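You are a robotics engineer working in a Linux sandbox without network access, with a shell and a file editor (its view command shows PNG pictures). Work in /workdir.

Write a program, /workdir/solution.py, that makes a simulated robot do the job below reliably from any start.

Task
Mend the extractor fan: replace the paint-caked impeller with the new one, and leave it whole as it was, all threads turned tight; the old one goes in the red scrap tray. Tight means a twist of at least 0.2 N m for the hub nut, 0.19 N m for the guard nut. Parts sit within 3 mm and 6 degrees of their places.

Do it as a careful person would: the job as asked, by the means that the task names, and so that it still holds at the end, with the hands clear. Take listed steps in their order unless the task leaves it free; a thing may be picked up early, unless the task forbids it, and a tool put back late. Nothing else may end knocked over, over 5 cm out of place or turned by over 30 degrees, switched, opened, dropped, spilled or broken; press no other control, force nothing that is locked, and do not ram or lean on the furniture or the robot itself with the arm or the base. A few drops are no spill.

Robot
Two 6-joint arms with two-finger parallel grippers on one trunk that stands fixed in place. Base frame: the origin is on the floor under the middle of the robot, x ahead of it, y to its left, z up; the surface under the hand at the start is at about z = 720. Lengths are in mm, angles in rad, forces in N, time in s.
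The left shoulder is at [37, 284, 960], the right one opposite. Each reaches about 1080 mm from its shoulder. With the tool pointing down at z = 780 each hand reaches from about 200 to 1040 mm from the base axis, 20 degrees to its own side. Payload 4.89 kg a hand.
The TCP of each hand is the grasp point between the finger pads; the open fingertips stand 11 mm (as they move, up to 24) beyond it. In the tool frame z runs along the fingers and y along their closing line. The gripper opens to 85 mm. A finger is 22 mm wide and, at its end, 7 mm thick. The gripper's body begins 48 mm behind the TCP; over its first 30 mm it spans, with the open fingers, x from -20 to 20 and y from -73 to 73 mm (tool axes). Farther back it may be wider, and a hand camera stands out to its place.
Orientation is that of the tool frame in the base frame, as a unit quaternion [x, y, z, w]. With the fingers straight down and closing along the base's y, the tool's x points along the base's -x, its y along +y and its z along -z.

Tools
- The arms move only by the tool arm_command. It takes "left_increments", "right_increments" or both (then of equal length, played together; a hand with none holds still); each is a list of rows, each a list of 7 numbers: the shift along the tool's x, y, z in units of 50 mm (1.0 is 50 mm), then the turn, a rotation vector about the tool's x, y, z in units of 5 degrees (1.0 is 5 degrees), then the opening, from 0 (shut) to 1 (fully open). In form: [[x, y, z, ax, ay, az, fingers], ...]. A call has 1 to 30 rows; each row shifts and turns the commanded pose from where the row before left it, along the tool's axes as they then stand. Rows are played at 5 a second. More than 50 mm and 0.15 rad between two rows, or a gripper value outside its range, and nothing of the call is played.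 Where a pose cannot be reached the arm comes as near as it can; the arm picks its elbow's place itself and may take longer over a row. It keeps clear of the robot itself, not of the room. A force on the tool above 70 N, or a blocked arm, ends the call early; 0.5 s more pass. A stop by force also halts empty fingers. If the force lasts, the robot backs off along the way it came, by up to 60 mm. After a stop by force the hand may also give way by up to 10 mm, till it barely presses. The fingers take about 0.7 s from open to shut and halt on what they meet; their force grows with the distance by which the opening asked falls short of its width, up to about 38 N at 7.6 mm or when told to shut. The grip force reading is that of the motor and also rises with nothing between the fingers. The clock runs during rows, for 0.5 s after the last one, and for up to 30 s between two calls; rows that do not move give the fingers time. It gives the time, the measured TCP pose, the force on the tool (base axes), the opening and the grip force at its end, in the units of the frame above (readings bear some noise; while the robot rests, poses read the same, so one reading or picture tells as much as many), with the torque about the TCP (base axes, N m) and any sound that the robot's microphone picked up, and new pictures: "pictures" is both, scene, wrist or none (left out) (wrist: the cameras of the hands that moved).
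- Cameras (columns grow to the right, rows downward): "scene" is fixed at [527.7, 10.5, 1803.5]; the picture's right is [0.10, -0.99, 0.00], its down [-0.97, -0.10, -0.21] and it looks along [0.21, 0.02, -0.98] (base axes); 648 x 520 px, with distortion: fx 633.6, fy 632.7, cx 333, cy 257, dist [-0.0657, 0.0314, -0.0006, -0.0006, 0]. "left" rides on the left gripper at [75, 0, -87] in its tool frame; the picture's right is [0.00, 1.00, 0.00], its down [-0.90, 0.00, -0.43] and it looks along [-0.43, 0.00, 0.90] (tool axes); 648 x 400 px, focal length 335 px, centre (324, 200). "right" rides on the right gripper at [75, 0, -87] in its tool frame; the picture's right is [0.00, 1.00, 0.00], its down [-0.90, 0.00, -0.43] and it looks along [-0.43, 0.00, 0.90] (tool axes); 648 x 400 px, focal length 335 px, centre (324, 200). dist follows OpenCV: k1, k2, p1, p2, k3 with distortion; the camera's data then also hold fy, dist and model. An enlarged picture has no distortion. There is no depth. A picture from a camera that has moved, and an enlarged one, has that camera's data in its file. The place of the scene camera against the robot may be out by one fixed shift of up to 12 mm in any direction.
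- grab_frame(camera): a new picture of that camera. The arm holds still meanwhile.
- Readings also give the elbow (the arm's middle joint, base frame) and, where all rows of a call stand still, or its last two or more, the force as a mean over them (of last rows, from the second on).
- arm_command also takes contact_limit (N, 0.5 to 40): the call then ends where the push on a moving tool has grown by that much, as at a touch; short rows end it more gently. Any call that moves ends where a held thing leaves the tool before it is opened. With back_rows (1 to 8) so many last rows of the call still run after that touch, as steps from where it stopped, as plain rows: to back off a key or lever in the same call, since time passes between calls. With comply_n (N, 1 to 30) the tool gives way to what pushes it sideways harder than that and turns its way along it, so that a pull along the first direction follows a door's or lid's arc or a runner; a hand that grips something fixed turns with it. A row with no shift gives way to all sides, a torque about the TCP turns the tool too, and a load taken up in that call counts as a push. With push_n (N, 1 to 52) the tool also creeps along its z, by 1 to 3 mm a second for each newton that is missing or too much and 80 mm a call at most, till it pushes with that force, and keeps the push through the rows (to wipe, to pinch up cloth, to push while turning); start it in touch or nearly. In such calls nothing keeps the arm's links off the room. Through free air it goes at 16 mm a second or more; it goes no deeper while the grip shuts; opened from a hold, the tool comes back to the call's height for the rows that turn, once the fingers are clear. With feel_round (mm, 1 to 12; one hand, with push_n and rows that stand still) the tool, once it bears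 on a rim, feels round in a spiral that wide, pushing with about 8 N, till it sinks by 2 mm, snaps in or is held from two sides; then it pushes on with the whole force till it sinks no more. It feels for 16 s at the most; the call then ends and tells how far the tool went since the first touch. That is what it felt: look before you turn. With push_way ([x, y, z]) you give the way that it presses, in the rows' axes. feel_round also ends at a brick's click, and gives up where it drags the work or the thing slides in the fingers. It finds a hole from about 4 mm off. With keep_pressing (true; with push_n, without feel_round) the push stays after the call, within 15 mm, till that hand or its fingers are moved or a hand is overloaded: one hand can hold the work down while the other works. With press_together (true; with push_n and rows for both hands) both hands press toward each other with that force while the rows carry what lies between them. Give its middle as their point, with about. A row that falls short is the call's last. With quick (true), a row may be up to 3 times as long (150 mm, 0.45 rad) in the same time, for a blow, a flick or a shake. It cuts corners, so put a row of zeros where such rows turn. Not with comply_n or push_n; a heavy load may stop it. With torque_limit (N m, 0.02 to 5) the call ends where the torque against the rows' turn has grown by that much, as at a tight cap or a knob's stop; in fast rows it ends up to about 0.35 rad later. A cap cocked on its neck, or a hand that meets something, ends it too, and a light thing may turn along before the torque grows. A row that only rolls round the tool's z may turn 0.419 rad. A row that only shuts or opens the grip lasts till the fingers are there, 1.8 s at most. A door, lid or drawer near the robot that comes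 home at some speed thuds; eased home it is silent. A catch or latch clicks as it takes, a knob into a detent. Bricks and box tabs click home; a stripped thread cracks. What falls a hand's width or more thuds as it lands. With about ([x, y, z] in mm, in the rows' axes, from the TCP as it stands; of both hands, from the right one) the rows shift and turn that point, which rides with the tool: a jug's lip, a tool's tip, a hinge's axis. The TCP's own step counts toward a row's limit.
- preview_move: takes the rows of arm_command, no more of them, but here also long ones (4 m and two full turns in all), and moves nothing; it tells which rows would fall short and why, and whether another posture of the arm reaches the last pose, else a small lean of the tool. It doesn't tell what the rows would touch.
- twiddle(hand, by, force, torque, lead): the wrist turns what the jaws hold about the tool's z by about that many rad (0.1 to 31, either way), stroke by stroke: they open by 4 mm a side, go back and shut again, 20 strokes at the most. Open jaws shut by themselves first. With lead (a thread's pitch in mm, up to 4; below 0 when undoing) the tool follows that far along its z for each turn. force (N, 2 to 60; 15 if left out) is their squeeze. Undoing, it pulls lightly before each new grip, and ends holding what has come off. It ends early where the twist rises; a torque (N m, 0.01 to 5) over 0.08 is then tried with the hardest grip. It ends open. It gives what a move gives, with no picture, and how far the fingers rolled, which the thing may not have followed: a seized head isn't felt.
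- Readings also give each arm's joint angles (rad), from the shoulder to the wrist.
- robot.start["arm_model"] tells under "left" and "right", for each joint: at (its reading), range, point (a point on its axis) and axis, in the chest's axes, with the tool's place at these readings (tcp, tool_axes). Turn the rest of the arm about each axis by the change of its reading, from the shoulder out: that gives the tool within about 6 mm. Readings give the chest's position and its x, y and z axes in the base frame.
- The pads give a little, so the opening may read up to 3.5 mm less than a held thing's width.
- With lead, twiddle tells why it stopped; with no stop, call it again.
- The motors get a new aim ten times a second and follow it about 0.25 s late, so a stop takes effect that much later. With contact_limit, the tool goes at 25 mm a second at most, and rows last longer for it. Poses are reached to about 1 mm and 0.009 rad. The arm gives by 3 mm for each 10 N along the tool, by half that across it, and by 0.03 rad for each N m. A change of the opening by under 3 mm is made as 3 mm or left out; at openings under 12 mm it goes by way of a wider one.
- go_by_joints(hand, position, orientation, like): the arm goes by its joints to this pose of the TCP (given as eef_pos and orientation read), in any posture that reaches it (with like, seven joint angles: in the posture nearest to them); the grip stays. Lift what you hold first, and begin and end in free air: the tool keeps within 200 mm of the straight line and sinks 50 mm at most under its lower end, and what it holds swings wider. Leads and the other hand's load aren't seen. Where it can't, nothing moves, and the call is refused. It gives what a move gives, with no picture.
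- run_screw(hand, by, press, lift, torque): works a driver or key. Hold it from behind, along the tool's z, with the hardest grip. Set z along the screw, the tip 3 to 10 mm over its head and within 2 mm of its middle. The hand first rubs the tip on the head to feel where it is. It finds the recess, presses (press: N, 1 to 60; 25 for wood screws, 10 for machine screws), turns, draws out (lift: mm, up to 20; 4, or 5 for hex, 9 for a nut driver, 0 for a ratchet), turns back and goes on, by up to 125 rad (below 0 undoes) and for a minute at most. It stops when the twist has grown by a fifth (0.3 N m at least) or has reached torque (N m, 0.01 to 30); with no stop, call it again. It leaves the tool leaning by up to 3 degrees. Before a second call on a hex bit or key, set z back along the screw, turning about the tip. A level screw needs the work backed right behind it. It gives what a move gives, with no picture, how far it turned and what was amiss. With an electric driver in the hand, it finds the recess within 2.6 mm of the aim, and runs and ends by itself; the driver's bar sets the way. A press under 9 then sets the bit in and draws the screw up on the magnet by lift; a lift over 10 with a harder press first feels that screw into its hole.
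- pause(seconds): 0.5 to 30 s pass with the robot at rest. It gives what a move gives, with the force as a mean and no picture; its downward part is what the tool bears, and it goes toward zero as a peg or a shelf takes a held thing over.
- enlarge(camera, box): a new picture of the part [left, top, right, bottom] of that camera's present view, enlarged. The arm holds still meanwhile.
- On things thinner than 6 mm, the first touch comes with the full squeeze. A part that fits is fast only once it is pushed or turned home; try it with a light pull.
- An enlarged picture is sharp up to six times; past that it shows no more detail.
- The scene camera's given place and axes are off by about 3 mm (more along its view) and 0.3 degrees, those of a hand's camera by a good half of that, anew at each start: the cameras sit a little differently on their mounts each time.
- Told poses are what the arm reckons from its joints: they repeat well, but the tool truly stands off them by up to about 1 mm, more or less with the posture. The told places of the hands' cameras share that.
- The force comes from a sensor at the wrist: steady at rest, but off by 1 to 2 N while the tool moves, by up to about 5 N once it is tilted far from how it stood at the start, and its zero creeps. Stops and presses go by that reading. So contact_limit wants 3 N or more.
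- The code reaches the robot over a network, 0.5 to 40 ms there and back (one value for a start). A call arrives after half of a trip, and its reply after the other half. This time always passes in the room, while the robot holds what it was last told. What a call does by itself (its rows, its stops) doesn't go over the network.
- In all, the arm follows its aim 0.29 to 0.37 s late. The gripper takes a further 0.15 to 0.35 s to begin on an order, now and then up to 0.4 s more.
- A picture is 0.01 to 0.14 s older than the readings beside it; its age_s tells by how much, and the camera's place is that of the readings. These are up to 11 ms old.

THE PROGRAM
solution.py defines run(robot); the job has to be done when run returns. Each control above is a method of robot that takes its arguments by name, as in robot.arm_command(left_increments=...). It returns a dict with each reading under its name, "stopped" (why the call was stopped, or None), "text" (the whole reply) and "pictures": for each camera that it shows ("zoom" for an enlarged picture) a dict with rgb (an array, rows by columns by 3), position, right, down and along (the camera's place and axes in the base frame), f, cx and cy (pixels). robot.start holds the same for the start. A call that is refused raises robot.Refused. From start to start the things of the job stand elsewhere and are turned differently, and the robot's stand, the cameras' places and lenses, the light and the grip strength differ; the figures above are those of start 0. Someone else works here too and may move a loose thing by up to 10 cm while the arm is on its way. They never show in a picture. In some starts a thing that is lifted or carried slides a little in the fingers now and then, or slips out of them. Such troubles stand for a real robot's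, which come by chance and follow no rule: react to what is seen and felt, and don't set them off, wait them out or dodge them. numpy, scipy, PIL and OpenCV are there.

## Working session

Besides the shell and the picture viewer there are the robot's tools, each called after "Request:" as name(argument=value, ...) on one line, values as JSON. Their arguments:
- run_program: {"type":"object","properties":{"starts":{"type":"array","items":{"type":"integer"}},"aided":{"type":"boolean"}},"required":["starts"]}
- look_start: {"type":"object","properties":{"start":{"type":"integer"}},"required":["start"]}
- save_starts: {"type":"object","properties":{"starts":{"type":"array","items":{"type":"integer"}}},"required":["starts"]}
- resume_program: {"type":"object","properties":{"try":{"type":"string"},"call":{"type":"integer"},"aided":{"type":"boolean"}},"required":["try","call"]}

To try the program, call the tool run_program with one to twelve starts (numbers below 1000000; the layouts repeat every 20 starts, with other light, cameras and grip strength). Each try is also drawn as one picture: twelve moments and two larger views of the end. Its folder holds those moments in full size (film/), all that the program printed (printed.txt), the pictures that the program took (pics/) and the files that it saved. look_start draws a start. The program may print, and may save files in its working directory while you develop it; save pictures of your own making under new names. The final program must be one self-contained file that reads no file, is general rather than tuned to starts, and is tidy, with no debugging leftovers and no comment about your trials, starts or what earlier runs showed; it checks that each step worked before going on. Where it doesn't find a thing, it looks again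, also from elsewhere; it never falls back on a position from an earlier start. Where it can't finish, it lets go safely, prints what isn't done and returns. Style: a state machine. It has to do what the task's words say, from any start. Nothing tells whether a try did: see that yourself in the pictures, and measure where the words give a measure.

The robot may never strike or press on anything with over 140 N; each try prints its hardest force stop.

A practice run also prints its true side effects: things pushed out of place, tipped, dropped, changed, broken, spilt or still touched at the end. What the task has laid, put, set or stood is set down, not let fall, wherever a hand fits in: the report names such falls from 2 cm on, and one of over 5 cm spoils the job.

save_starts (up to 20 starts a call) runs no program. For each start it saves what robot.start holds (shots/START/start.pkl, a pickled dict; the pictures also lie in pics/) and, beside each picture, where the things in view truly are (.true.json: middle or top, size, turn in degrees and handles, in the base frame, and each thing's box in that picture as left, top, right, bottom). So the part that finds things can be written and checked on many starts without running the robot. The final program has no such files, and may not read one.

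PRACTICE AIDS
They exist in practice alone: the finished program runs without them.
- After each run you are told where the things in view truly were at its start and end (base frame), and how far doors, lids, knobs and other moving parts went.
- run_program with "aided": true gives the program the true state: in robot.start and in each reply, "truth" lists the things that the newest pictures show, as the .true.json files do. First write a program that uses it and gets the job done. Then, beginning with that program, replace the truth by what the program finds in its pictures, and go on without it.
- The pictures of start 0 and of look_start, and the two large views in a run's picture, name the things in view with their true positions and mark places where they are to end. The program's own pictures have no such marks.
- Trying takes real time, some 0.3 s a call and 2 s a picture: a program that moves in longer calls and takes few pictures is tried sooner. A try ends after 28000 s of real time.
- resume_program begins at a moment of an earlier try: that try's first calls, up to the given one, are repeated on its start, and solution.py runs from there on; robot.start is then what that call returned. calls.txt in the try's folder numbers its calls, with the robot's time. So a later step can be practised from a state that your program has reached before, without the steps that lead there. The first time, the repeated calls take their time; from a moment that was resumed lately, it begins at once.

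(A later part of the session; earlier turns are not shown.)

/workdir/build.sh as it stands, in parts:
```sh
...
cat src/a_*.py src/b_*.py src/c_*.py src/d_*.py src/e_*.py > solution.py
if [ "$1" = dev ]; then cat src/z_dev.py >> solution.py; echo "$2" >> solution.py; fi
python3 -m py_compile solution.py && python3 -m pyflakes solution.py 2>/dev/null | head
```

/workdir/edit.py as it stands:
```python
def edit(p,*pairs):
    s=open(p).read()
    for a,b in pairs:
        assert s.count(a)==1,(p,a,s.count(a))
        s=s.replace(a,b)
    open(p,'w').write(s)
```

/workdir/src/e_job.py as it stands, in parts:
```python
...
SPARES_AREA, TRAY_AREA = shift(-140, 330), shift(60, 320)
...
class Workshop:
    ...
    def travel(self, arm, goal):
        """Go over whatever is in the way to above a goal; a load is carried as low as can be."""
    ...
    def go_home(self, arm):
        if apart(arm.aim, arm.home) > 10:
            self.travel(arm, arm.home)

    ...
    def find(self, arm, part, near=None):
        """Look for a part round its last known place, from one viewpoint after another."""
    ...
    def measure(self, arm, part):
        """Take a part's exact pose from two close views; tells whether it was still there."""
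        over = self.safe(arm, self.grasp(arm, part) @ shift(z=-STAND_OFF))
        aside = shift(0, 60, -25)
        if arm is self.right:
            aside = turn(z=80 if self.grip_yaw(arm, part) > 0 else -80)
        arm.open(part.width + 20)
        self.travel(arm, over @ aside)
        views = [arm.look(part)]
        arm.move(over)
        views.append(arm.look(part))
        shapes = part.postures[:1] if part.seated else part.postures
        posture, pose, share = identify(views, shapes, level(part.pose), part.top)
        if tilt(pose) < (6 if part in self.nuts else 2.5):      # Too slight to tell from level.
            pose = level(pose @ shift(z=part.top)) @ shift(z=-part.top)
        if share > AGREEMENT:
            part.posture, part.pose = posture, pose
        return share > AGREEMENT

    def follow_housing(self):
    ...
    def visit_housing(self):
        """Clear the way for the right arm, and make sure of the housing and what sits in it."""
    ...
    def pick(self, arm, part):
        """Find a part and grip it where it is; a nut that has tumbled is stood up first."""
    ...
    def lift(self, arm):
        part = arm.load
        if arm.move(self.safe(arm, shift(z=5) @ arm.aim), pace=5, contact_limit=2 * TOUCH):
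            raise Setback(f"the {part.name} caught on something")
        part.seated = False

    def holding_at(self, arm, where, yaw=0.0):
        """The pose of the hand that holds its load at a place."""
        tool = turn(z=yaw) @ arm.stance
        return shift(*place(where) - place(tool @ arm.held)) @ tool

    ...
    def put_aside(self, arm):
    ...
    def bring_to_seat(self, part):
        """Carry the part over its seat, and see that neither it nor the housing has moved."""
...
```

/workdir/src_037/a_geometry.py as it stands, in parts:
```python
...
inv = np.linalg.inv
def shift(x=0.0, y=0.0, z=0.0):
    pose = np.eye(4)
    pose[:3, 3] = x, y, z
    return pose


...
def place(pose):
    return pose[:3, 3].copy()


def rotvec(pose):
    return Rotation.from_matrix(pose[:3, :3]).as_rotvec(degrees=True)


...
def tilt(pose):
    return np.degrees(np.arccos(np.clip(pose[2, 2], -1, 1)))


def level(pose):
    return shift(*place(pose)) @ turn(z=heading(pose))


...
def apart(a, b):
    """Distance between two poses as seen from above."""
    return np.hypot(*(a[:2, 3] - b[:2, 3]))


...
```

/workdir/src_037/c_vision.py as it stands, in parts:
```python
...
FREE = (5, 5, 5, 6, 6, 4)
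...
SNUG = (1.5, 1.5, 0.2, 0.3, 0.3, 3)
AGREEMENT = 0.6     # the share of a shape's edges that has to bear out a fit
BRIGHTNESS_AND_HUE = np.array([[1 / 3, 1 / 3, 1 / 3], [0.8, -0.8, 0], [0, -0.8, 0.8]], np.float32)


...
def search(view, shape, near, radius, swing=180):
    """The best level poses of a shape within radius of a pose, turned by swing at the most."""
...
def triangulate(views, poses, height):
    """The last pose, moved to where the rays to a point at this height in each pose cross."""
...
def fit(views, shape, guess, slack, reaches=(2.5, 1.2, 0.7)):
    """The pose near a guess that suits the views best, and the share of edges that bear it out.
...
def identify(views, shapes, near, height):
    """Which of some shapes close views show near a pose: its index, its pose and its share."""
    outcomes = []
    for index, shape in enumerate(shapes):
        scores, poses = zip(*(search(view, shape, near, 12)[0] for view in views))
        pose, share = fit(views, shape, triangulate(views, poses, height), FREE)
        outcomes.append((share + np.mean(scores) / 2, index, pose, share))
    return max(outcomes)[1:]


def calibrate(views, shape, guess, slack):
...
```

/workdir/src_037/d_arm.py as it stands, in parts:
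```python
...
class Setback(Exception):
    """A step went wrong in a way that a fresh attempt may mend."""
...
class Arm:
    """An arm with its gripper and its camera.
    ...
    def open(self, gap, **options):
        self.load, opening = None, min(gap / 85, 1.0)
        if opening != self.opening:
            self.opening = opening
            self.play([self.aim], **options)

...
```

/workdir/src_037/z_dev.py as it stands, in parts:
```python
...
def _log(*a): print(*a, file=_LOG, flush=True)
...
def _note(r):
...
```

View /tmp/m.png

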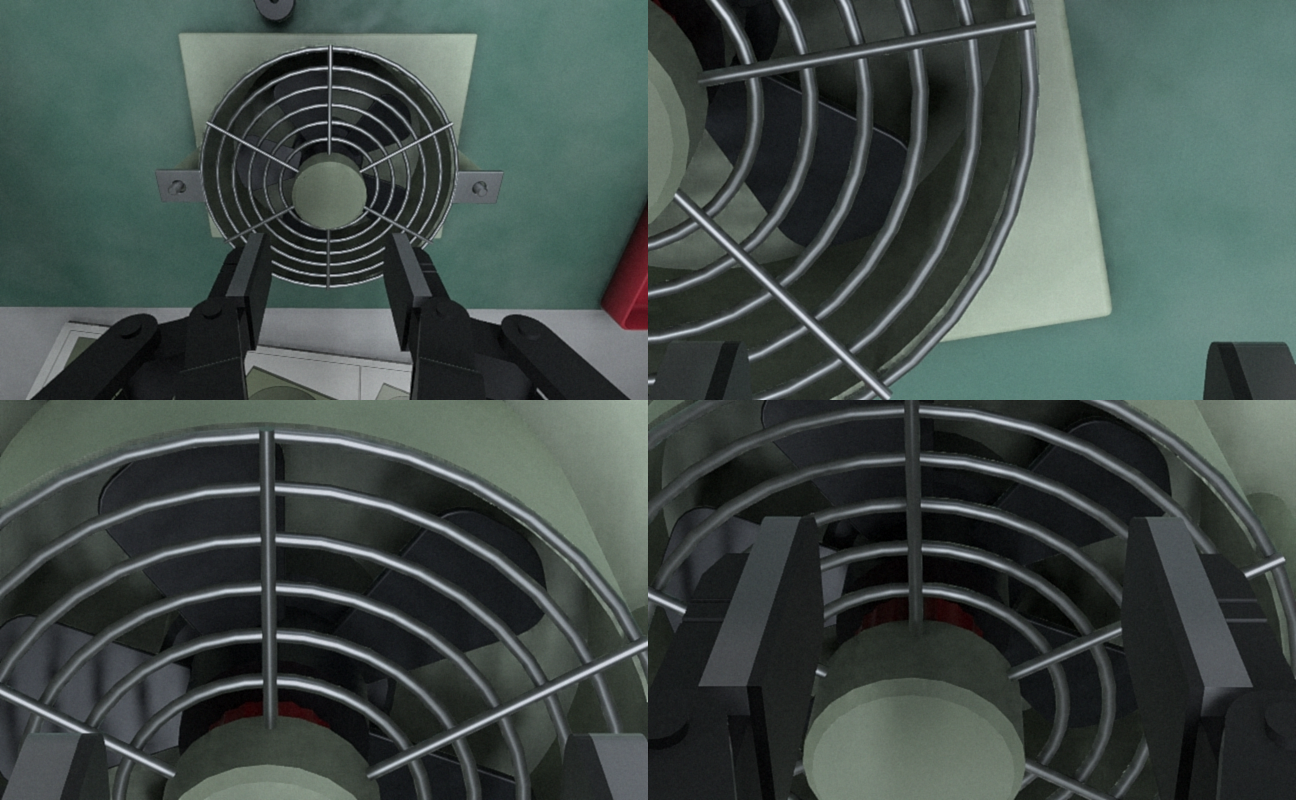

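```bash
cd /workdir && cat > idstat.py <<'E'
import re,glob,sys,numpy as np,collections
rows=[]
for f in sorted(glob.glob('runs/0[23][0-9]_start*/log.txt')):
    if int(f[5:8])<26: continue
    L=open(f).read().split('\n'); sc=[]; group=[]
    for i,l in enumerate(L):
        m=re.match(r'\s+search (\S+) v (\d+).*\] \[([^\]]*)\] \S+s$',l)
        if m: sc.append(float(m[3].split()[0])); continue
        m=re.match(r'\s+fit identify<measure (\S+) v \[(\d+), (\d+)\] \[([^\]]*)\].*share (\S+)',l)
        if m:
            group.append((float(m[5])+np.mean(sc[-2:])/2,m[1],float(m[5]),tuple(sc[-2:]),int(m[2]),[float(x) for x in m[4].split()])); continue
        if group:
            g=max(group); nxt=' '.join(L[i:i+6]); bad=re.search(r"SETBACK.*Setback\('(.*?)'\)",nxt)
            rows.append((g[1],g[2],g[3],f[5:-8],g[4],bad[1] if bad else '',g[5])); group=[]
by=collections.defaultdict(list)
for r in rows:
    if r[1]>0.6: by[r[0]].append(r)
for k,v in sorted(by.items()):
    s=np.array([np.mean(r[2]) for r in v]); q=np.array([r[1] for r in v])
    print(k,len(v),'score pct',np.percentile(s,[0,1,5,50,100]).round(2),'share',np.percentile(q,[0,1,5,50,100]).round(2))
    for r in sorted(v,key=lambda r:np.mean(r[2]))[:12 if 'NUT' in k else 4]: print('    ',r[1:])
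E
python3 idstat.py
```

```text
GUARD 188 score pct [0.61 0.62 0.64 0.7  0.92] share [0.75 0.79 0.8  0.9  0.98]
     (0.8, (0.57, 0.65), '027_start55', 74, '', [824.76, -95.81, 801.06, 0.99, -90.24])
     (0.93, (0.59, 0.64), '027_start62', 23, '', [824.67, -94.77, 801.54, 0.53, -90.03])
     (0.85, (0.59, 0.65), '036_start236', 81, '', [824.42, -143.59, 801.39, 0.22, -89.59])
     (0.8, (0.62, 0.62), '037_start100', 23, '', [824.97, -94.79, 802.56, 0.41, -89.73])
GUARD_NUT[0] 376 score pct [0.22 0.66 0.67 0.78 0.88] share [0.7  0.74 0.82 0.91 1.  ]
     (0.7, (0.22, 0.23), '036_start228', 23, 'the fingers did not get round the second guard nut', [718.8, -294.73, 719.66, 2.73, 153.87])
     (0.81, (0.34, 0.3), '038_start108', 102, 'the fingers did not get round the first guard nut', [783.61, -79.01, 776.36, 0.97, 166.26])
     (0.88, (0.61, 0.67), '037_start97', 135, '', [824.4, -281.18, 804.54, 1.3, -51.01])
     (0.95, (0.64, 0.67), '027_start65', 92, '', [775.19, -231.7, 804.26, 1.59, -50.96])
     (0.93, (0.6, 0.71), '030_start87', 92, '', [874.94, -232.55, 803.58, 2.58, -54.98])
     (0.97, (0.66, 0.65), '036_start236', 99, '', [824.44, -230.56, 804.03, 1.38, -51.21])
     (0.87, (0.62, 0.69), '038_start103', 100, '', [824.88, -131.97, 804.37, 1.85, -47.18])
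     (0.9, (0.62, 0.7), '036_start236', 18, '', [824.79, -230.4, 804.17, 1.03, -89.87])
     (0.94, (0.63, 0.69), '038_start111', 92, '', [775.35, -181.56, 803.53, 0.73, -51.3])
     (0.99, (0.64, 0.68), '037_start93', 92, '', [824.86, -231.34, 804.58, 1.37, -51.3])
     (0.94, (0.67, 0.65), '037_start97', 18, '', [825.22, -280.77, 804.1, 1.21, -90.17])
     (0.88, (0.65, 0.67), '038_start105', 99, '', [774.7, -231.38, 804.19, 1.22, -51.16])
GUARD_NUT[1] 1 score pct [0.76 0.76 0.76 0.76 0.76] share [0.92 0.92 0.92 0.92 0.92]
     (0.92, (0.75, 0.78), '037_start97', 112, '', [554.86, -434.47, 719.27, 0.99, 0.01])
GUARD_NUT[2] 13 score pct [0.43 0.43 0.44 0.48 0.8 ] share [0.71 0.71 0.72 0.81 0.92]
     (0.8, (0.48, 0.38), '038_start108', 106, 'the fingers did not get round the first guard nut', [773.91, -81.57, 788.12, 3.19, 158.49])
     (0.73, (0.46, 0.43), '038_start108', 82, 'the fingers missed the first guard nut', [777.51, -83.38, 818.62, 2.21, 166.63])
     (0.77, (0.49, 0.42), '038_start108', 110, 'the fingers missed the first guard nut', [787.79, -83.61, 796.41, 0.73, 156.54])
     (0.75, (0.48, 0.44), '038_start108', 90, 'the fingers did not get round the first guard nut', [783.94, -78.97, 792.04, 3.18, 175.15])
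     (0.71, (0.51, 0.42), '038_start108', 86, 'the fingers missed the first guard nut', [787.53, -85.69, 804.19, 4.27, -176.96])
     (0.81, (0.55, 0.41), '038_start108', 98, 'the fingers missed the first guard nut', [771.09, -85.92, 807.87, 2.31, 165.79])
     (0.82, (0.51, 0.46), '038_start108', 94, 'the fingers missed the first guard nut', [780.4, -86.2, 803.79, 2.12, 160.84])
     (0.79, (0.52, 0.49), '038_start108', 114, 'the fingers missed the first guard nut', [783.15, -90.79, 812.05, 4.67, 155.16])
     (0.85, (0.6, 0.72), '037_start97', 108, '', [646.59, -367.96, 719.84, 2.46, 151.73])
     (0.85, (0.73, 0.61), '026_start49', 12, '', [672.85, -126.48, 727.76, 1.51, -80.21])
     (0.89, (0.72, 0.81), '026_start49', 6, '', [503.53, -334.61, 719.77, 0.8, 179.26])
     (0.87, (0.76, 0.82), '026_start49', 10, '', [506.81, -334.8, 719.61, 2.65, -179.69])
HUB_NUT[0] 193 score pct [0.8  0.81 0.82 0.88 0.92] share [0.67 0.71 0.77 0.89 0.99]
     (0.91, (0.8, 0.8), '037_start97', 81, '', [825.0, -194.16, 779.41, 1.83, -55.0])
     (0.93, (0.81, 0.8), '038_start105', 72, '', [775.52, -145.06, 779.19, 1.81, -27.55])
     (0.88, (0.81, 0.81), '037_start92', 73, '', [825.17, -194.32, 779.38, 2.19, -23.43])
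     (0.84, (0.82, 0.8), '038_start107', 65, '', [875.08, -144.47, 779.99, 1.98, -27.59])
     (0.93, (0.84, 0.78), '038_start110', 72, '', [775.76, -144.58, 780.77, 2.07, -51.25])
     (0.94, (0.84, 0.79), '027_start58', 73, '', [775.11, -144.53, 779.85, 1.37, -23.33])
     (0.86, (0.82, 0.81), '036_start213', 73, '', [825.14, -145.21, 779.01, 0.49, -51.38])
     (0.94, (0.82, 0.81), '036_start243', 89, '', [825.45, -45.0, 779.07, 1.33, -19.36])
     (0.92, (0.84, 0.79), '037_start100', 65, '', [825.71, -95.12, 779.8, 1.06, -43.2])
     (0.88, (0.83, 0.81), '027_start55', 65, '', [824.94, -94.92, 779.41, 1.57, -55.17])
     (0.97, (0.85, 0.79), '030_start84', 65, '', [775.16, -144.63, 779.5, 1.12, -55.05])
     (0.98, (0.84, 0.8), '036_start229', 65, '', [775.56, -95.42, 779.8, 1.13, -27.28])
HUB_NUT[1] 1 score pct [0.88 0.88 0.88 0.88 0.88] share [0.99 0.99 0.99 0.99 0.99]
     (0.99, (0.86, 0.91), '036_start243', 75, '', [730.12, -107.14, 727.1, 0.54, 179.92])
HUB_NUT[2] 1 score pct [0.8 0.8 0.8 0.8 0.8] share [0.91 0.91 0.91 0.91 0.91]
     (0.91, (0.73, 0.86), '036_start243', 79, '', [557.16, -159.42, 718.63, 1.67, 0.31])
IMPELLER 427 score pct [0.64 0.65 0.67 0.81 0.92] share [0.64 0.71 0.77 0.88 0.98]
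     (0.85, (0.65, 0.63), '037_start92', 53, '', [725.48, 238.4, 729.51, 10.47, 9.41])
     (0.91, (0.62, 0.67), '037_start98', 10, '', [601.82, 226.88, 727.4, 10.8, 21.75])
     (0.86, (0.65, 0.65), '030_start84', 45, '', [633.09, 289.89, 728.07, 9.93, 18.85])
     (0.83, (0.64, 0.66), '038_start111', 56, '', [775.35, -95.55, 754.96, 0.26, 54.09])
```

```bash
cd /workdir && python3 - <<'E'
import re,glob,numpy as np
for f in sorted(glob.glob('runs/0[23][0-9]_start*/log.txt')):
    L=open(f).read().split('\n'); H=None
    for i,l in enumerate(L):
        m=re.search(r'T fan housing \(([^,]*), ([^,]*),',l)
        if m: H=np.array([float(m[1]),float(m[2])])
        if 'SETBACK' in l and 'slipped' in l:
            m=re.search(r'T (.*) \(([^,]*), ([^,]*), ([^,]*), [^,]*, ([^,]*)\)',L[i-1])
            if m and H is not None:
                d=np.array([float(m[2]),float(m[3])])-H
                if np.hypot(*d)<190: print(f[5:-8],m[1],d,round(np.hypot(*d)),m[4],m[5],l[11:45])
E
```

```text
022_start41 hub nut [-122.  -80.] 146 736.0 0 tighten the hub nut : Setback('the
022_start42 hub nut [-97. -39.] 105 736.0 0 tighten the hub nut : Setback('the
036_start243 hub nut [-95. -62.] 113 736.0 180 tighten the hub nut : Setback('the
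037_start91 paint-caked impeller [-148.   36.] 152 740.0 0 take off the old impeller : Setbac
```

```bash
cd /workdir && python3 - <<'E'
from edit import edit
edit('src/c_vision.py',
("""AGREEMENT = 0.6     # the share of a shape's edges that has to bear out a fit
""","""AGREEMENT = 0.6     # the share of a shape's edges that has to bear out a fit
LIKENESS = 0.55     # the score that a shape has to reach in close views; wirework stays under it
"""),
('''    """Which of some shapes close views show near a pose: its index, its pose and its share."""
    outcomes = []
''','''    """Which of some shapes close views show near a pose: its index and its pose, or None."""
    outcomes = []
'''),
("""        pose, share = fit(views, shape, triangulate(views, poses, height), FREE)
        outcomes.append((share + np.mean(scores) / 2, index, pose, share))
    return max(outcomes)[1:]
""","""        pose, share = fit(views, shape, triangulate(views, poses, height), FREE)
        if share > AGREEMENT and np.mean(scores) > LIKENESS:
            outcomes.append((share + np.mean(scores) / 2, index, pose))
    return max(outcomes)[1:] if outcomes else None
"""))
edit('src/e_job.py',
("""        posture, pose, share = identify(views, shapes, level(part.pose), part.top)
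        if tilt(pose) < (6 if part in self.nuts else 2.5):      # Too slight to tell from level.
            pose = level(pose @ shift(z=part.top)) @ shift(z=-part.top)
        if share > AGREEMENT:
            part.posture, part.pose = posture, pose
        return share > AGREEMENT
""","""        found = identify(views, shapes, level(part.pose), part.top)
        if not found:
            return False
        part.posture, part.pose = found
        if tilt(part.pose) < (6 if part in self.nuts else 2.5):     # Too slight to tell from level.
            part.pose = level(part.pose @ shift(z=part.top)) @ shift(z=-part.top)
        return True
"""))
open('src/z_dev.py','a').write('''
# ---- drop tests (practice only) ----
DROPTEST = None
_ARMED = [None]
_play1 = Arm.play
def _play_drop(self, poses, **o):
    a = _ARMED[0]
    if a and self.load and not o and len(poses) > 4:
        near = [i for i, p in enumerate(poses) if a['lo'] <= apart(p @ self.held, a['centre']) < a['hi'] and (i == 0 or apart(p, poses[i - 1]) > 5)]
        if near:
            k = max(int(a['rng'].choice(near)) - 2, 0); _ARMED[0] = None
            part = self.load; P = [self.aim] + poses[:k + 4]
            steps = [inv(x) @ y for x, y in zip(P, P[1:])]
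            rows = [[*(place(s) / 50).tolist(), *(rotvec(s) / 5).tolist(), 0.0 if i < k else (part.width + 12) / 85] for i, s in enumerate(steps)]
            self.reply = self.robot.arm_command(**{self.side + '_increments': rows[:30]}, pictures='none')
            self.aim = self.pose
            self.reply = self.robot.arm_command(**{self.side + '_increments': [[0] * 7]}, pictures='none')
            part.pose = self.pose @ self.held; self.load, part.seated = None, False
            _note(self.reply); _log('   DROP', part.name, 'row', k, 'hand at', place(self.pose) - place(a['centre']))
            raise Setback('the %s slipped out of the fingers' % part.name)
    return _play1(self, poses, **o)
Arm.play = _play_drop
_states1 = _states0
def _states0(self):
    S = _states1(self)
    if not DROPTEST: return S
    seed = int(_os.getcwd().split('start')[-1]) if 'start' in _os.getcwd() else int(abs(self.right.pose[0, 3]) * 10)
    rng = np.random.default_rng(seed); kind, count = DROPTEST[seed % len(DROPTEST)]
    part, upto, lo, hi = dict(first=(self.guard_nuts[0], 4, 0, 125), second=(self.guard_nuts[1], 5, 0, 125), guard=(self.guard, 6, 0, 190),
                              hub=(self.hub_nut, 7, 0, 110), old=(self.old, 8, 0, 150), tray=(self.old, 8, 0, 150))[kind]
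    _log('DROPTEST', kind)
    def test(todo):
        if kind == 'tray':
            arm = self.left; self.go_home(self.right); self.find(arm, self.tray, self.bench @ TRAY_AREA); self.pick(arm, part)
            if todo:
                todo.pop(); self.lift(arm); _ARMED[0] = dict(centre=self.tray.pose, lo=lo, hi=hi, rng=rng); self.travel(arm, self.holding_at(arm, self.tray.pose))
            _ARMED[0] = None; self.put_aside(arm); return
        arm = self.right; self.visit_housing(); self.pick(arm, part)
        if todo:
            todo.pop(); a = dict(centre=self.housing.pose, lo=lo, hi=hi, rng=rng)
            if rng.random() < .5: _ARMED[0] = a
            self.bring_to_seat(part); _ARMED[0] = a
        try: self.put_aside(arm)
        finally: _ARMED[0] = None
    return S[:upto] + [('drop test %d' % i, partial(test, [1])) for i in range(count)] + S[-1:]
''')
E
./build.sh dev "DROPTEST = [('first', 8), ('second', 8), ('first', 8), ('hub', 6), ('guard', 6), ('old', 6)]; ATTEMPTS = 5"; grep -n "getcwd\|start" runs/038_start108/log.txt | head -3; ls runs/038_start108
```

```text
411:      fit bring_to_seat<start_thread HUB_NUT[0] v [64] [824.16 -95.29 831.73   0.29 -90.11] d [-0.04  0.01 -0.01] stray 0.04 share 1.00
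412:  #420 r roll_to<start_thread       t=687.2 n8 [824.5 -94.9 861.2] e [ 0.2 -0.1  0.2] [-0.1  0.3 -0.1] F [0.3, -0.2, 0.0] Tz 0.02 gap 28.0 j6 -157 
417:  #425 r start_thread<put_on_nut    t=693.9 n7 [824.5 -94.9 814.8] e [-0.1  0.1  4.3] [-0.1  0.1 -0. ] F [0.2, -0.5, 0.8] Tz 0.02 gap 28.0 j6 -157 stopped in row 7 (right hand): the force on the tool changed by as much as was asked; the 
calls.txt
film
film.png
fits.pkl
log.txt
pics
printed.txt
solution.py
v
```

Request:
run_program(starts=[21,22,23,24,25,26,27,28,29,30,31,32], aided=true)

```text
start 21: the program ran to its end; ended at 660 s after 423 calls; force stops 0; side effects: none; picture: runs/039_start21/film.png
truly, at the start (base frame, mm): new impeller middle [708.0, 250.0, 740.0], turned -173.0 degrees; fan guard middle [825.0, -45.0, 811.0], turned -90.0 degrees; hub nut middle [825.0, -45.0, 788.0], turned -90.0 degrees; guard nut middle [825.0, 41.0, 813.0], turned -90.0 degrees; guard nut middle [825.0, -131.0, 813.0], turned -90.0 degrees; paint-caked impeller middle [825.0, -48.0, 768.0], turned -90.0 degrees; fan scrap top [903.0, 301.0, 732.0], turned -90.0 degrees; red scrap tray middle [903.0, 301.0, 743.0], turned -90.0 degrees; fan housing middle [825.0, -45.0, 770.0], turned -90.0 degrees; extractor fan board middle [825.0, -45.0, 724.0], turned -90.0 degrees
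truly, at the end (base frame, mm): new impeller middle [708.0, 250.0, 740.0], turned -173.0 degrees; fan guard middle [825.0, -335.0, 737.0], turned -90.0 degrees; hub nut middle [825.0, -45.0, 794.0], turned 68.0 degrees; guard nut middle [555.0, -284.0, 728.0], turned 135.0 degrees; guard nut middle [554.0, -415.0, 728.0], turned 135.0 degrees; paint-caked impeller middle [825.0, -49.0, 768.0], turned -90.0 degrees; fan scrap top [903.0, 301.0, 732.0], turned -90.0 degrees
While trying to drop test 0: the hub nut slipped out of the fingers.
While trying to drop test 0: the hub nut caught on something.
While trying to drop test 0: the hub nut caught on something.
While trying to drop test 0: the hub nut caught on something.
While trying to drop test 0: the hub nut caught on something.
Not done: drop test 0, drop test 1, drop test 2, drop test 3, drop test 4, drop test 5.

start 22: the program ran to its end; ended at 472 s after 294 calls; force stops 0; side effects: none; picture: runs/039_start22/film.png
truly, at the start (base frame, mm): new impeller middle [699.0, 166.0, 740.0], turned -53.0 degrees; fan guard middle [825.0, -95.0, 811.0], turned -90.0 degrees; hub nut middle [825.0, -95.0, 788.0], turned -90.0 degrees; guard nut middle [825.0, -9.0, 813.0], turned -90.0 degrees; guard nut middle [825.0, -181.0, 813.0], turned -90.0 degrees; paint-caked impeller middle [825.0, -98.0, 768.0], turned -90.0 degrees; fan scrap top [903.0, 251.0, 732.0], turned -90.0 degrees; fan housing middle [825.0, -95.0, 770.0], turned -90.0 degrees; extractor fan board middle [825.0, -95.0, 724.0], turned -90.0 degrees; red scrap tray middle [903.0, 251.0, 743.0], turned -90.0 degrees
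truly, at the end (base frame, mm): new impeller middle [699.0, 166.0, 740.0], turned -53.0 degrees; fan guard middle [823.0, -230.0, 790.0], turned -91.0 degrees; hub nut middle [825.0, -95.0, 788.0], turned -90.0 degrees; guard nut middle [554.0, -334.0, 728.0], turned 135.0 degrees; guard nut middle [553.0, -463.0, 728.0], turned 135.0 degrees; paint-caked impeller middle [825.0, -98.0, 768.0], turned -90.0 degrees; fan scrap top [903.0, 251.0, 732.0], turned -90.0 degrees
While trying to drop test 0: the guard slipped out of the fingers.
While trying to drop test 0: the right arm fell short of its goal.
While trying to drop test 0: the right arm fell short of its goal.
While trying to drop test 0: the right arm fell short of its goal.
While trying to drop test 0: the right arm fell short of its goal.
Not done: drop test 0, drop test 1, drop test 2, drop test 3, drop test 4, drop test 5.

start 23: the program ran to its end; ended at 761 s after 484 calls; force stops 0; side effects: none; picture: runs/039_start23/film.png
truly, at the start (base frame, mm): new impeller middle [647.0, 290.0, 738.0], turned 66.0 degrees; fan guard middle [825.0, -45.0, 811.0], turned -90.0 degrees; hub nut middle [825.0, -45.0, 788.0], turned -90.0 degrees; guard nut middle [825.0, 41.0, 813.0], turned -90.0 degrees; guard nut middle [825.0, -131.0, 813.0], turned -90.0 degrees; paint-caked impeller middle [825.0, -48.0, 768.0], turned -90.0 degrees; fan scrap top [903.0, 301.0, 732.0], turned -90.0 degrees; fan housing middle [825.0, -45.0, 770.0], turned -90.0 degrees; extractor fan board middle [825.0, -45.0, 724.0], turned -90.0 degrees
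truly, at the end (base frame, mm): new impeller middle [647.0, 290.0, 738.0], turned 66.0 degrees; fan guard middle [825.0, -335.0, 737.0], turned -90.0 degrees; hub nut middle [555.0, -155.0, 728.0], turned 113.0 degrees; guard nut middle [554.0, -284.0, 728.0], turned 135.0 degrees; guard nut middle [555.0, -415.0, 728.0], turned 135.0 degrees; paint-caked impeller middle [709.0, -44.0, 771.0], turned -100.0 degrees; fan scrap top [903.0, 301.0, 732.0], turned -90.0 degrees
While trying to drop test 0: the old impeller slipped out of the fingers.
While trying to drop test 1: the old impeller slipped out of the fingers.
While trying to drop test 1: the old impeller is nowhere to be seen.
While trying to drop test 1: the housing does not show clearly.
While trying to drop test 1: the old impeller is nowhere to be seen.
While trying to drop test 1: the housing does not show clearly.
Not done: drop test 1, drop test 2, drop test 3, drop test 4, drop test 5.

start 24: the program ran to its end; ended at 1334 s after 871 calls; force stops 0; side effects: none; picture: runs/039_start24/film.png
truly, at the start (base frame, mm): new impeller middle [632.0, 289.0, 740.0], turned -125.0 degrees; fan guard middle [775.0, -145.0, 811.0], turned -90.0 degrees; hub nut middle [775.0, -145.0, 788.0], turned -90.0 degrees; guard nut middle [775.0, -59.0, 813.0], turned -90.0 degrees; guard nut middle [775.0, -231.0, 813.0], turned -90.0 degrees; paint-caked impeller middle [775.0, -148.0, 768.0], turned -90.0 degrees; fan scrap top [853.0, 201.0, 732.0], turned -90.0 degrees; fan housing middle [775.0, -145.0, 770.0], turned -90.0 degrees
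truly, at the end (base frame, mm): new impeller middle [632.0, 289.0, 740.0], turned -125.0 degrees; fan guard middle [775.0, -145.0, 811.0], turned -90.0 degrees; hub nut middle [775.0, -145.0, 788.0], turned -90.0 degrees; guard nut middle [504.0, -383.0, 728.0], turned 157.0 degrees; guard nut middle [775.0, -231.0, 813.0], turned -90.0 degrees; paint-caked impeller middle [775.0, -149.0, 768.0], turned -90.0 degrees; fan scrap top [853.0, 201.0, 732.0], turned -90.0 degrees; red scrap tray middle [853.0, 201.0, 743.0], turned -90.0 degrees
While trying to drop test 0: the first guard nut slipped out of the fingers.
While trying to drop test 1: the first guard nut slipped out of the fingers.
While trying to drop test 1: the first guard nut caught on something.
While trying to drop test 1: the first guard nut slipped out of the fingers.
While trying to drop test 2: the first guard nut slipped out of the fingers.
While trying to drop test 2: the first guard nut caught on something.
While trying to drop test 2: the fingers did not get round the first guard nut.
While trying to drop test 3: the first guard nut slipped out of the fingers.
While trying to drop test 4: the first guard nut slipped out of the fingers.
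While trying to drop test 4: the first guard nut caught on something.
While trying to drop test 5: the first guard nut slipped out of the fingers.
While trying to drop test 5: the first guard nut caught on something.
While trying to drop test 6: the first guard nut slid in the fingers.
While trying to drop test 7: the first guard nut slipped out of the fingers.
The fan is mended.

start 25: the program ran to its end; ended at 1101 s after 683 calls; force stops 0; side effects: none; picture: runs/039_start25/film.png
truly, at the start (base frame, mm): new impeller middle [630.0, 143.0, 740.0], turned 158.0 degrees; fan guard middle [775.0, -145.0, 811.0], turned -90.0 degrees; hub nut middle [775.0, -145.0, 788.0], turned -90.0 degrees; guard nut middle [775.0, -59.0, 813.0], turned -90.0 degrees; guard nut middle [775.0, -231.0, 813.0], turned -90.0 degrees; paint-caked impeller middle [775.0, -148.0, 768.0], turned -90.0 degrees; fan scrap top [853.0, 201.0, 732.0], turned -90.0 degrees; fan housing middle [775.0, -145.0, 770.0], turned -90.0 degrees; red scrap tray middle [853.0, 201.0, 743.0], turned -90.0 degrees
truly, at the end (base frame, mm): new impeller middle [630.0, 143.0, 740.0], turned 158.0 degrees; fan guard middle [775.0, -145.0, 811.0], turned -90.0 degrees; guard nut middle [504.0, -385.0, 728.0], turned 135.0 degrees; guard nut middle [775.0, -231.0, 819.0], turned 177.0 degrees; paint-caked impeller middle [775.0, -148.0, 768.0], turned -90.0 degrees; fan scrap top [853.0, 201.0, 732.0], turned -90.0 degrees; red scrap tray middle [853.0, 201.0, 743.0], turned -90.0 degrees
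While trying to drop test 0: the second guard nut slipped out of the fingers.
While trying to drop test 1: the second guard nut slipped out of the fingers.
While trying to drop test 2: the second guard nut slipped out of the fingers.
While trying to drop test 3: the second guard nut slipped out of the fingers.
While trying to drop test 4: the second guard nut slipped out of the fingers.
While trying to drop test 4: the second guard nut is nowhere to be seen.
While trying to drop test 4: the second guard nut is nowhere to be seen.
While trying to drop test 4: the second guard nut is nowhere to be seen.
While trying to drop test 4: the second guard nut is nowhere to be seen.
Not done: drop test 4, drop test 5, drop test 6, drop test 7.

start 26: the program ran to its end; ended at 1102 s after 695 calls; force stops 0; side effects: none; picture: runs/039_start26/film.png
truly, at the start (base frame, mm): new impeller middle [639.0, 203.0, 740.0], turned 12.0 degrees; fan guard middle [775.0, -145.0, 811.0], turned -90.0 degrees; hub nut middle [775.0, -145.0, 788.0], turned -90.0 degrees; guard nut middle [775.0, -59.0, 813.0], turned -90.0 degrees; guard nut middle [775.0, -231.0, 813.0], turned -90.0 degrees; paint-caked impeller middle [775.0, -148.0, 768.0], turned -90.0 degrees; fan scrap top [853.0, 201.0, 732.0], turned -90.0 degrees; fan housing middle [775.0, -145.0, 770.0], turned -90.0 degrees; extractor fan board middle [775.0, -145.0, 724.0], turned -90.0 degrees; red scrap tray middle [853.0, 201.0, 743.0], turned -90.0 degrees
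truly, at the end (base frame, mm): new impeller middle [639.0, 203.0, 740.0], turned 12.0 degrees; fan guard middle [775.0, -145.0, 811.0], turned -90.0 degrees; hub nut middle [775.0, -145.0, 788.0], turned -90.0 degrees; guard nut middle [505.0, -385.0, 728.0], turned 96.0 degrees; guard nut middle [775.0, -231.0, 813.0], turned -90.0 degrees; paint-caked impeller middle [775.0, -148.0, 768.0], turned -90.0 degrees; fan scrap top [853.0, 201.0, 732.0], turned -90.0 degrees; red scrap tray middle [853.0, 201.0, 743.0], turned -90.0 degrees
While trying to drop test 0: the first guard nut slipped out of the fingers.
While trying to drop test 1: the first guard nut slipped out of the fingers.
While trying to drop test 2: the first guard nut slipped out of the fingers.
While trying to drop test 3: the first guard nut slipped out of the fingers.
While trying to drop test 4: the first guard nut slipped out of the fingers.
While trying to drop test 5: the first guard nut slipped out of the fingers.
While trying to drop test 5: the first guard nut caught on something.
While trying to drop test 6: the first guard nut slipped out of the fingers.
While trying to drop test 7: the first guard nut slipped out of the fingers.
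The fan is mended.

start 27: the program ran to its end; ended at 1242 s after 714 calls; force stops 0; side effects: none; picture: runs/039_start27/film.png
truly, at the start (base frame, mm): new impeller middle [685.0, 230.0, 734.0], turned -98.0 degrees; fan guard middle [875.0, -145.0, 811.0], turned -90.0 degrees; hub nut middle [875.0, -145.0, 788.0], turned -90.0 degrees; guard nut middle [875.0, -59.0, 813.0], turned -90.0 degrees; guard nut middle [875.0, -231.0, 813.0], turned -90.0 degrees; paint-caked impeller middle [875.0, -148.0, 768.0], turned -90.0 degrees; fan scrap top [919.0, 84.0, 732.0], turned 46.0 degrees
truly, at the end (base frame, mm): new impeller middle [685.0, 230.0, 734.0], turned -98.0 degrees; fan guard middle [876.0, -435.0, 737.0], turned -89.0 degrees; guard nut middle [605.0, -385.0, 728.0], turned 136.0 degrees; guard nut middle [604.0, -514.0, 728.0], turned 135.0 degrees; paint-caked impeller middle [875.0, -148.0, 768.0], turned -88.0 degrees; fan scrap top [919.0, 84.0, 732.0], turned 46.0 degrees
While trying to drop test 0: the hub nut slipped out of the fingers.
While trying to drop test 0: the hub nut caught on something.
While trying to drop test 1: the hub nut slipped out of the fingers.
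While trying to drop test 2: the hub nut slipped out of the fingers.
While trying to drop test 3: the hub nut slipped out of the fingers.
While trying to drop test 3: the hub nut is nowhere to be seen.
While trying to drop test 3: the hub nut is nowhere to be seen.
While trying to drop test 3: the hub nut is nowhere to be seen.
While trying to drop test 3: the hub nut is nowhere to be seen.
Not done: drop test 3, drop test 4, drop test 5.

start 28: the program ran to its end; ended at 1318 s after 870 calls; force stops 0; side effects: none; picture: runs/039_start28/film.png
truly, at the start (base frame, mm): new impeller middle [719.0, 132.0, 740.0], turned -103.0 degrees; fan guard middle [825.0, -95.0, 811.0], turned -90.0 degrees; hub nut middle [825.0, -95.0, 788.0], turned -90.0 degrees; guard nut middle [825.0, -9.0, 813.0], turned -90.0 degrees; guard nut middle [825.0, -181.0, 813.0], turned -90.0 degrees; paint-caked impeller middle [825.0, -98.0, 768.0], turned -90.0 degrees; fan scrap top [903.0, 251.0, 732.0], turned -90.0 degrees; red scrap tray middle [903.0, 251.0, 743.0], turned -90.0 degrees; fan housing middle [825.0, -95.0, 770.0], turned -90.0 degrees; extractor fan board middle [825.0, -95.0, 724.0], turned -90.0 degrees
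truly, at the end (base frame, mm): new impeller middle [719.0, 132.0, 740.0], turned -103.0 degrees; fan guard middle [826.0, -154.0, 817.0], turned -90.0 degrees; hub nut middle [825.0, -95.0, 788.0], turned -90.0 degrees; guard nut middle [553.0, -334.0, 728.0], turned 135.0 degrees; guard nut middle [554.0, -464.0, 728.0], turned 135.0 degrees; paint-caked impeller middle [825.0, -98.0, 768.0], turned -90.0 degrees; fan scrap top [903.0, 251.0, 732.0], turned -90.0 degrees
While trying to drop test 0: the fingers did not get round the guard.
While trying to drop test 0: the guard slipped out of the fingers.
While trying to drop test 1: the guard slid in the fingers.
While trying to drop test 2: the guard slipped out of the fingers.
While trying to drop test 2: the guard is nowhere to be seen.
While trying to drop test 2: the guard is nowhere to be seen.
While trying to drop test 2: the guard is nowhere to be seen.
While trying to drop test 2: the guard is nowhere to be seen.
Not done: drop test 2, drop test 3, drop test 4, drop test 5.

start 29: the program ran to its end; ended at 754 s after 472 calls; force stops 0; side effects: none; picture: runs/039_start29/film.png
truly, at the start (base frame, mm): new impeller middle [589.0, 271.0, 737.0], turned -140.0 degrees; fan guard middle [775.0, -95.0, 811.0], turned -90.0 degrees; hub nut middle [775.0, -95.0, 788.0], turned -90.0 degrees; guard nut middle [775.0, -9.0, 813.0], turned -90.0 degrees; guard nut middle [775.0, -181.0, 813.0], turned -90.0 degrees; paint-caked impeller middle [775.0, -98.0, 768.0], turned -90.0 degrees; fan scrap top [853.0, 251.0, 732.0], turned -90.0 degrees; fan housing middle [775.0, -95.0, 770.0], turned -90.0 degrees; extractor fan board middle [775.0, -95.0, 724.0], turned -90.0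 degrees; red scrap tray middle [853.0, 251.0, 743.0], turned -90.0 degrees
truly, at the end (base frame, mm): new impeller middle [589.0, 271.0, 737.0], turned -140.0 degrees; fan guard middle [776.0, -386.0, 737.0], turned -90.0 degrees; hub nut middle [506.0, -206.0, 728.0], turned 134.0 degrees; guard nut middle [505.0, -335.0, 728.0], turned 135.0 degrees; guard nut middle [506.0, -465.0, 728.0], turned 136.0 degrees; paint-caked impeller middle [671.0, -109.0, 775.0], turned -90.0 degrees; fan scrap top [853.0, 251.0, 732.0], turned -90.0 degrees; red scrap tray middle [853.0, 251.0, 743.0], turned -90.0 degrees
While trying to drop test 0: the old impeller slipped out of the fingers.
While trying to drop test 0: the old impeller is nowhere to be seen.
While trying to drop test 0: the old impeller is nowhere to be seen.
While trying to drop test 0: the old impeller is nowhere to be seen.
While trying to drop test 0: the old impeller is nowhere to be seen.
Not done: drop test 0, drop test 1, drop test 2, drop test 3, drop test 4, drop test 5.

start 30: the program ran to its end; ended at 1112 s after 729 calls; force stops 0; side effects: none; picture: runs/039_start30/film.png
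truly, at the start (base frame, mm): new impeller middle [599.0, 243.0, 738.0], turned -130.0 degrees; fan guard middle [775.0, -145.0, 811.0], turned -90.0 degrees; hub nut middle [775.0, -145.0, 788.0], turned -90.0 degrees; guard nut middle [775.0, -59.0, 813.0], turned -90.0 degrees; guard nut middle [775.0, -231.0, 813.0], turned -90.0 degrees; paint-caked impeller middle [775.0, -148.0, 768.0], turned -90.0 degrees; fan scrap top [853.0, 201.0, 732.0], turned -90.0 degrees; fan housing middle [775.0, -145.0, 770.0], turned -90.0 degrees; extractor fan board middle [775.0, -145.0, 724.0], turned -90.0 degrees
truly, at the end (base frame, mm): new impeller middle [599.0, 243.0, 738.0], turned -130.0 degrees; fan guard middle [775.0, -145.0, 811.0], turned -90.0 degrees; hub nut middle [775.0, -145.0, 788.0], turned -90.0 degrees; guard nut middle [505.0, -385.0, 728.0], turned 23.0 degrees; guard nut middle [775.0, -231.0, 813.0], turned -90.0 degrees; paint-caked impeller middle [775.0, -148.0, 768.0], turned -90.0 degrees; fan scrap top [853.0, 201.0, 732.0], turned -90.0 degrees; red scrap tray middle [853.0, 201.0, 743.0], turned -90.0 degrees
While trying to drop test 0: the first guard nut slipped out of the fingers.
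While trying to drop test 1: the first guard nut slipped out of the fingers.
While trying to drop test 2: the first guard nut slipped out of the fingers.
While trying to drop test 2: the first guard nut caught on something.
While trying to drop test 3: the first guard nut slipped out of the fingers.
While trying to drop test 4: the first guard nut slipped out of the fingers.
While trying to drop test 5: the first guard nut slipped out of the fingers.
While trying to drop test 6: the first guard nut slipped out of the fingers.
While trying to drop test 6: the first guard nut caught on something.
While trying to drop test 7: the first guard nut slipped out of the fingers.
While trying to drop test 7: the first guard nut caught on something.
The fan is mended.

start 31: the program ran to its end; ended at 716 s after 431 calls; force stops 0; side effects: none; picture: runs/039_start31/film.png
truly, at the start (base frame, mm): new impeller middle [614.0, 248.0, 740.0], turned -117.0 degrees; fan guard middle [775.0, -95.0, 811.0], turned -90.0 degrees; hub nut middle [775.0, -95.0, 788.0], turned -90.0 degrees; guard nut middle [775.0, -9.0, 813.0], turned -90.0 degrees; guard nut middle [775.0, -181.0, 813.0], turned -90.0 degrees; paint-caked impeller middle [775.0, -98.0, 768.0], turned -90.0 degrees; fan scrap top [853.0, 251.0, 732.0], turned -90.0 degrees; red scrap tray middle [853.0, 251.0, 743.0], turned -90.0 degrees; fan housing middle [775.0, -95.0, 770.0], turned -90.0 degrees; extractor fan board middle [775.0, -95.0, 724.0], turned -90.0 degrees
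truly, at the end (base frame, mm): new impeller middle [614.0, 248.0, 740.0], turned -117.0 degrees; fan guard middle [775.0, -95.0, 811.0], turned -90.0 degrees; guard nut middle [504.0, -335.0, 728.0], turned 134.0 degrees; guard nut middle [775.0, -181.0, 819.0], turned 45.0 degrees; paint-caked impeller middle [775.0, -99.0, 768.0], turned -90.0 degrees; fan scrap top [853.0, 251.0, 732.0], turned -90.0 degrees; red scrap tray middle [853.0, 251.0, 743.0], turned -90.0 degrees
While trying to drop test 0: the second guard nut slipped out of the fingers.
While trying to drop test 0: the second guard nut is nowhere to be seen.
While trying to drop test 0: the second guard nut is nowhere to be seen.
While trying to drop test 0: the second guard nut is nowhere to be seen.
While trying to drop test 0: the second guard nut is nowhere to be seen.
Not done: drop test 0, drop test 1, drop test 2, drop test 3, drop test 4, drop test 5, drop test 6, drop test 7.

start 32: the program ran to its end; ended at 1175 s after 747 calls; force stops 0; side effects: none; picture: runs/039_start32/film.png
truly, at the start (base frame, mm): new impeller middle [729.0, 241.0, 739.0], turned 10.0 degrees; fan guard middle [825.0, -195.0, 811.0], turned -90.0 degrees; hub nut middle [825.0, -195.0, 788.0], turned -90.0 degrees; guard nut middle [825.0, -109.0, 813.0], turned -90.0 degrees; guard nut middle [825.0, -281.0, 813.0], turned -90.0 degrees; paint-caked impeller middle [825.0, -198.0, 768.0], turned -90.0 degrees; fan scrap top [903.0, 151.0, 732.0], turned -90.0 degrees
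truly, at the end (base frame, mm): new impeller middle [729.0, 241.0, 739.0], turned 10.0 degrees; fan guard middle [825.0, -195.0, 811.0], turned -90.0 degrees; hub nut middle [825.0, -195.0, 788.0], turned -90.0 degrees; guard nut middle [555.0, -435.0, 728.0], turned 67.0 degrees; guard nut middle [825.0, -281.0, 813.0], turned -90.0 degrees; paint-caked impeller middle [825.0, -198.0, 768.0], turned -90.0 degrees; fan scrap top [903.0, 151.0, 732.0], turned -90.0 degrees
While trying to drop test 0: the first guard nut slipped out of the fingers.
While trying to drop test 1: the first guard nut slipped out of the fingers.
While trying to drop test 2: the first guard nut slipped out of the fingers.
While trying to drop test 3: the first guard nut slipped out of the fingers.
While trying to drop test 4: the first guard nut slipped out of the fingers.
While trying to drop test 5: the first guard nut slipped out of the fingers.
While trying to drop test 6: the first guard nut slipped out of the fingers.
While trying to drop test 7: the first guard nut slipped out of the fingers.
While trying to drop test 7: the first guard nut caught on something.
The fan is mended.
```

```bash
cd /workdir && cat > drops.py <<'E'
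import re,glob,sys,numpy as np
for f in sorted(glob.glob('runs/%s_start*/log.txt'%sys.argv[1])):
    L=open(f).read().split('\n'); H=None; T={}; cur=None
    def flush():
        if cur: print(*cur)
    for i,l in enumerate(L):
        m=re.search(r' T (.*) \(([^,]*), ([^,]*), ([^,]*), [^,]*, ([^,]*)\)',l)
        if m: T[m[1]]=(np.array([float(m[2]),float(m[3])]),m[4],m[5]); last=m[1]
        if 'DROP ' in l:
            flush(); name=re.search(r'DROP (.*) row',l)[1]
            key={'old impeller':'paint-caked impeller','guard':'fan guard'}.get(name,name)
            pend=i; cur=[f[5:-8],'L%d'%i,name]
            for k in L[i-2:i+12]:
                m=re.search(r' T (.*) \(([^,]*), ([^,]*), ([^,]*), [^,]*, ([^,]*)\)',k)
                if m and m[1].startswith(key if 'guard nut' not in key else 'guard nut'): got=m
            try:
                d=np.array([float(got[2]),float(got[3])])-T['fan housing'][0]; cur+=[d,'r=%d'%np.hypot(*d),'z',got[4],'tilt',got[5],'|']; del got
            except NameError: cur+=['?']
        elif 'SETBACK' in l and cur and i>pend+3: cur.append(re.search(r"\('(.*)'\)",l)[1][-22:]+';')
    flush()
E
python3 drops.py 039
```

```text
039_start21 L395 hub nut [0. 0.] r=0 z 794.0 tilt 0 | ut caught on something; ut caught on something; ut caught on something; ut caught on something;
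039_start22 L266 guard [  -2. -135.] r=135 z 790.0 tilt 34 | fell short of its goal; fell short of its goal; fell short of its goal; fell short of its goal;
039_start23 L377 old impeller [ 0. -4.] r=4 z 768.0 tilt 0 |
039_start23 L430 old impeller [-116.    1.] r=116 z 771.0 tilt 38 |  is nowhere to be seen;  does not show clearly;  is nowhere to be seen;  does not show clearly;
039_start24 L176 first guard nut [-69.   3.] r=69 z 814.0 tilt 0 |
039_start24 L288 first guard nut [ 0. 86.] r=86 z 819.0 tilt 0 | ut caught on something; ped out of the fingers;
039_start24 L469 first guard nut [ 0. 86.] r=86 z 819.0 tilt 0 | ut caught on something; nd the first guard nut;
039_start24 L665 first guard nut [-38. 180.] r=183 z 736.0 tilt 0 |
039_start24 L958 first guard nut [ 0. 86.] r=86 z 819.0 tilt 0 | ut caught on something;
039_start24 L1106 first guard nut [ 0. 86.] r=86 z 819.0 tilt 0 | ut caught on something; ut slid in the fingers;
039_start24 L1332 first guard nut [-23.  58.] r=62 z 814.0 tilt 0 |
039_start25 L257 second guard nut [ -43. -128.] r=135 z 736.0 tilt 0 |
039_start25 L343 second guard nut [ -48. -137.] r=145 z 736.0 tilt 0 |
039_start25 L431 second guard nut [ -62. -156.] r=167 z 736.0 tilt 0 |
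039_start25 L517 second guard nut [-130. -175.] r=218 z 736.0 tilt 0 |
039_start25 L614 second guard nut [  0. -86.] r=86 z 819.0 tilt 0 |  is nowhere to be seen;  is nowhere to be seen;  is nowhere to be seen;  is nowhere to be seen;
039_start26 L175 first guard nut [-95. -23.] r=97 z 736.0 tilt 0 |
039_start26 L260 first guard nut [-120.  -60.] r=134 z 736.0 tilt 0 |
039_start26 L352 first guard nut [-39.  38.] r=54 z 814.0 tilt 0 |
039_start26 L515 first guard nut [-38.  39.] r=54 z 814.0 tilt 0 |
039_start26 L678 first guard nut [-42.  37.] r=55 z 814.0 tilt 0 |
039_start26 L868 first guard nut [ 0. 86.] r=86 z 819.0 tilt 0 | ut caught on something;
039_start26 L1011 first guard nut [-43.  34.] r=54 z 814.0 tilt 0 |
039_start26 L1125 first guard nut [-96. -29.] r=100 z 736.0 tilt 0 |
039_start27 L379 hub nut [0. 0.] r=0 z 794.0 tilt 0 | ut caught on something;
039_start27 L512 hub nut [-103.  -43.] r=111 z 736.0 tilt 0 |
039_start27 L599 hub nut [-98. -38.] r=105 z 736.0 tilt 0 |
039_start27 L695 hub nut [-50.  19.] r=53 z 741.0 tilt 180 |  is nowhere to be seen;  is nowhere to be seen;  is nowhere to be seen;  is nowhere to be seen;
039_start28 L301 guard [0. 0.] r=0 z 811.0 tilt 0 | rd slid in the fingers;
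039_start28 L412 guard [  1. -59.] r=59 z 817.0 tilt 9 |  is nowhere to be seen;  is nowhere to be seen;  is nowhere to be seen;  is nowhere to be seen;
039_start29 L378 old impeller [-104.  -14.] r=104 z 775.0 tilt 49 |  is nowhere to be seen;  is nowhere to be seen;  is nowhere to be seen;  is nowhere to be seen;
039_start30 L175 first guard nut [-56.  16.] r=58 z 814.0 tilt 0 |
039_start30 L284 first guard nut [-94. -26.] r=97 z 736.0 tilt 0 |
039_start30 L375 first guard nut [ 0. 86.] r=86 z 819.0 tilt 0 | ut caught on something;
039_start30 L523 first guard nut [-47.  31.] r=56 z 814.0 tilt 0 |
039_start30 L680 first guard nut [-70.   1.] r=70 z 814.0 tilt 0 |
039_start30 L788 first guard nut [-139.  -82.] r=161 z 736.0 tilt 0 |
039_start30 L878 first guard nut [ 0. 86.] r=86 z 819.0 tilt 0 | ut caught on something;
039_start30 L1032 first guard nut [ 0. 86.] r=86 z 819.0 tilt 0 | ut caught on something;
039_start31 L265 second guard nut [  0. -86.] r=86 z 819.0 tilt 0 |  is nowhere to be seen;  is nowhere to be seen;  is nowhere to be seen;  is nowhere to be seen;
039_start32 L175 first guard nut [-49.  30.] r=57 z 814.0 tilt 0 |
039_start32 L287 first guard nut [-67.   6.] r=67 z 814.0 tilt 0 |
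039_start32 L383 first guard nut [-86.  11.] r=86 z 739.0 tilt 45 |
039_start32 L535 first guard nut [-41.  36.] r=54 z 814.0 tilt 0 |
039_start32 L634 first guard nut [-23.  59.] r=63 z 814.0 tilt 0 |
039_start32 L745 first guard nut [-39.  38.] r=54 z 814.0 tilt 0 |
039_start32 L865 first guard nut [-96.  -9.] r=96 z 736.0 tilt 180 |
039_start32 L1032 first guard nut [ 0. 86.] r=86 z 819.0 tilt 0 | ut caught on something;
```

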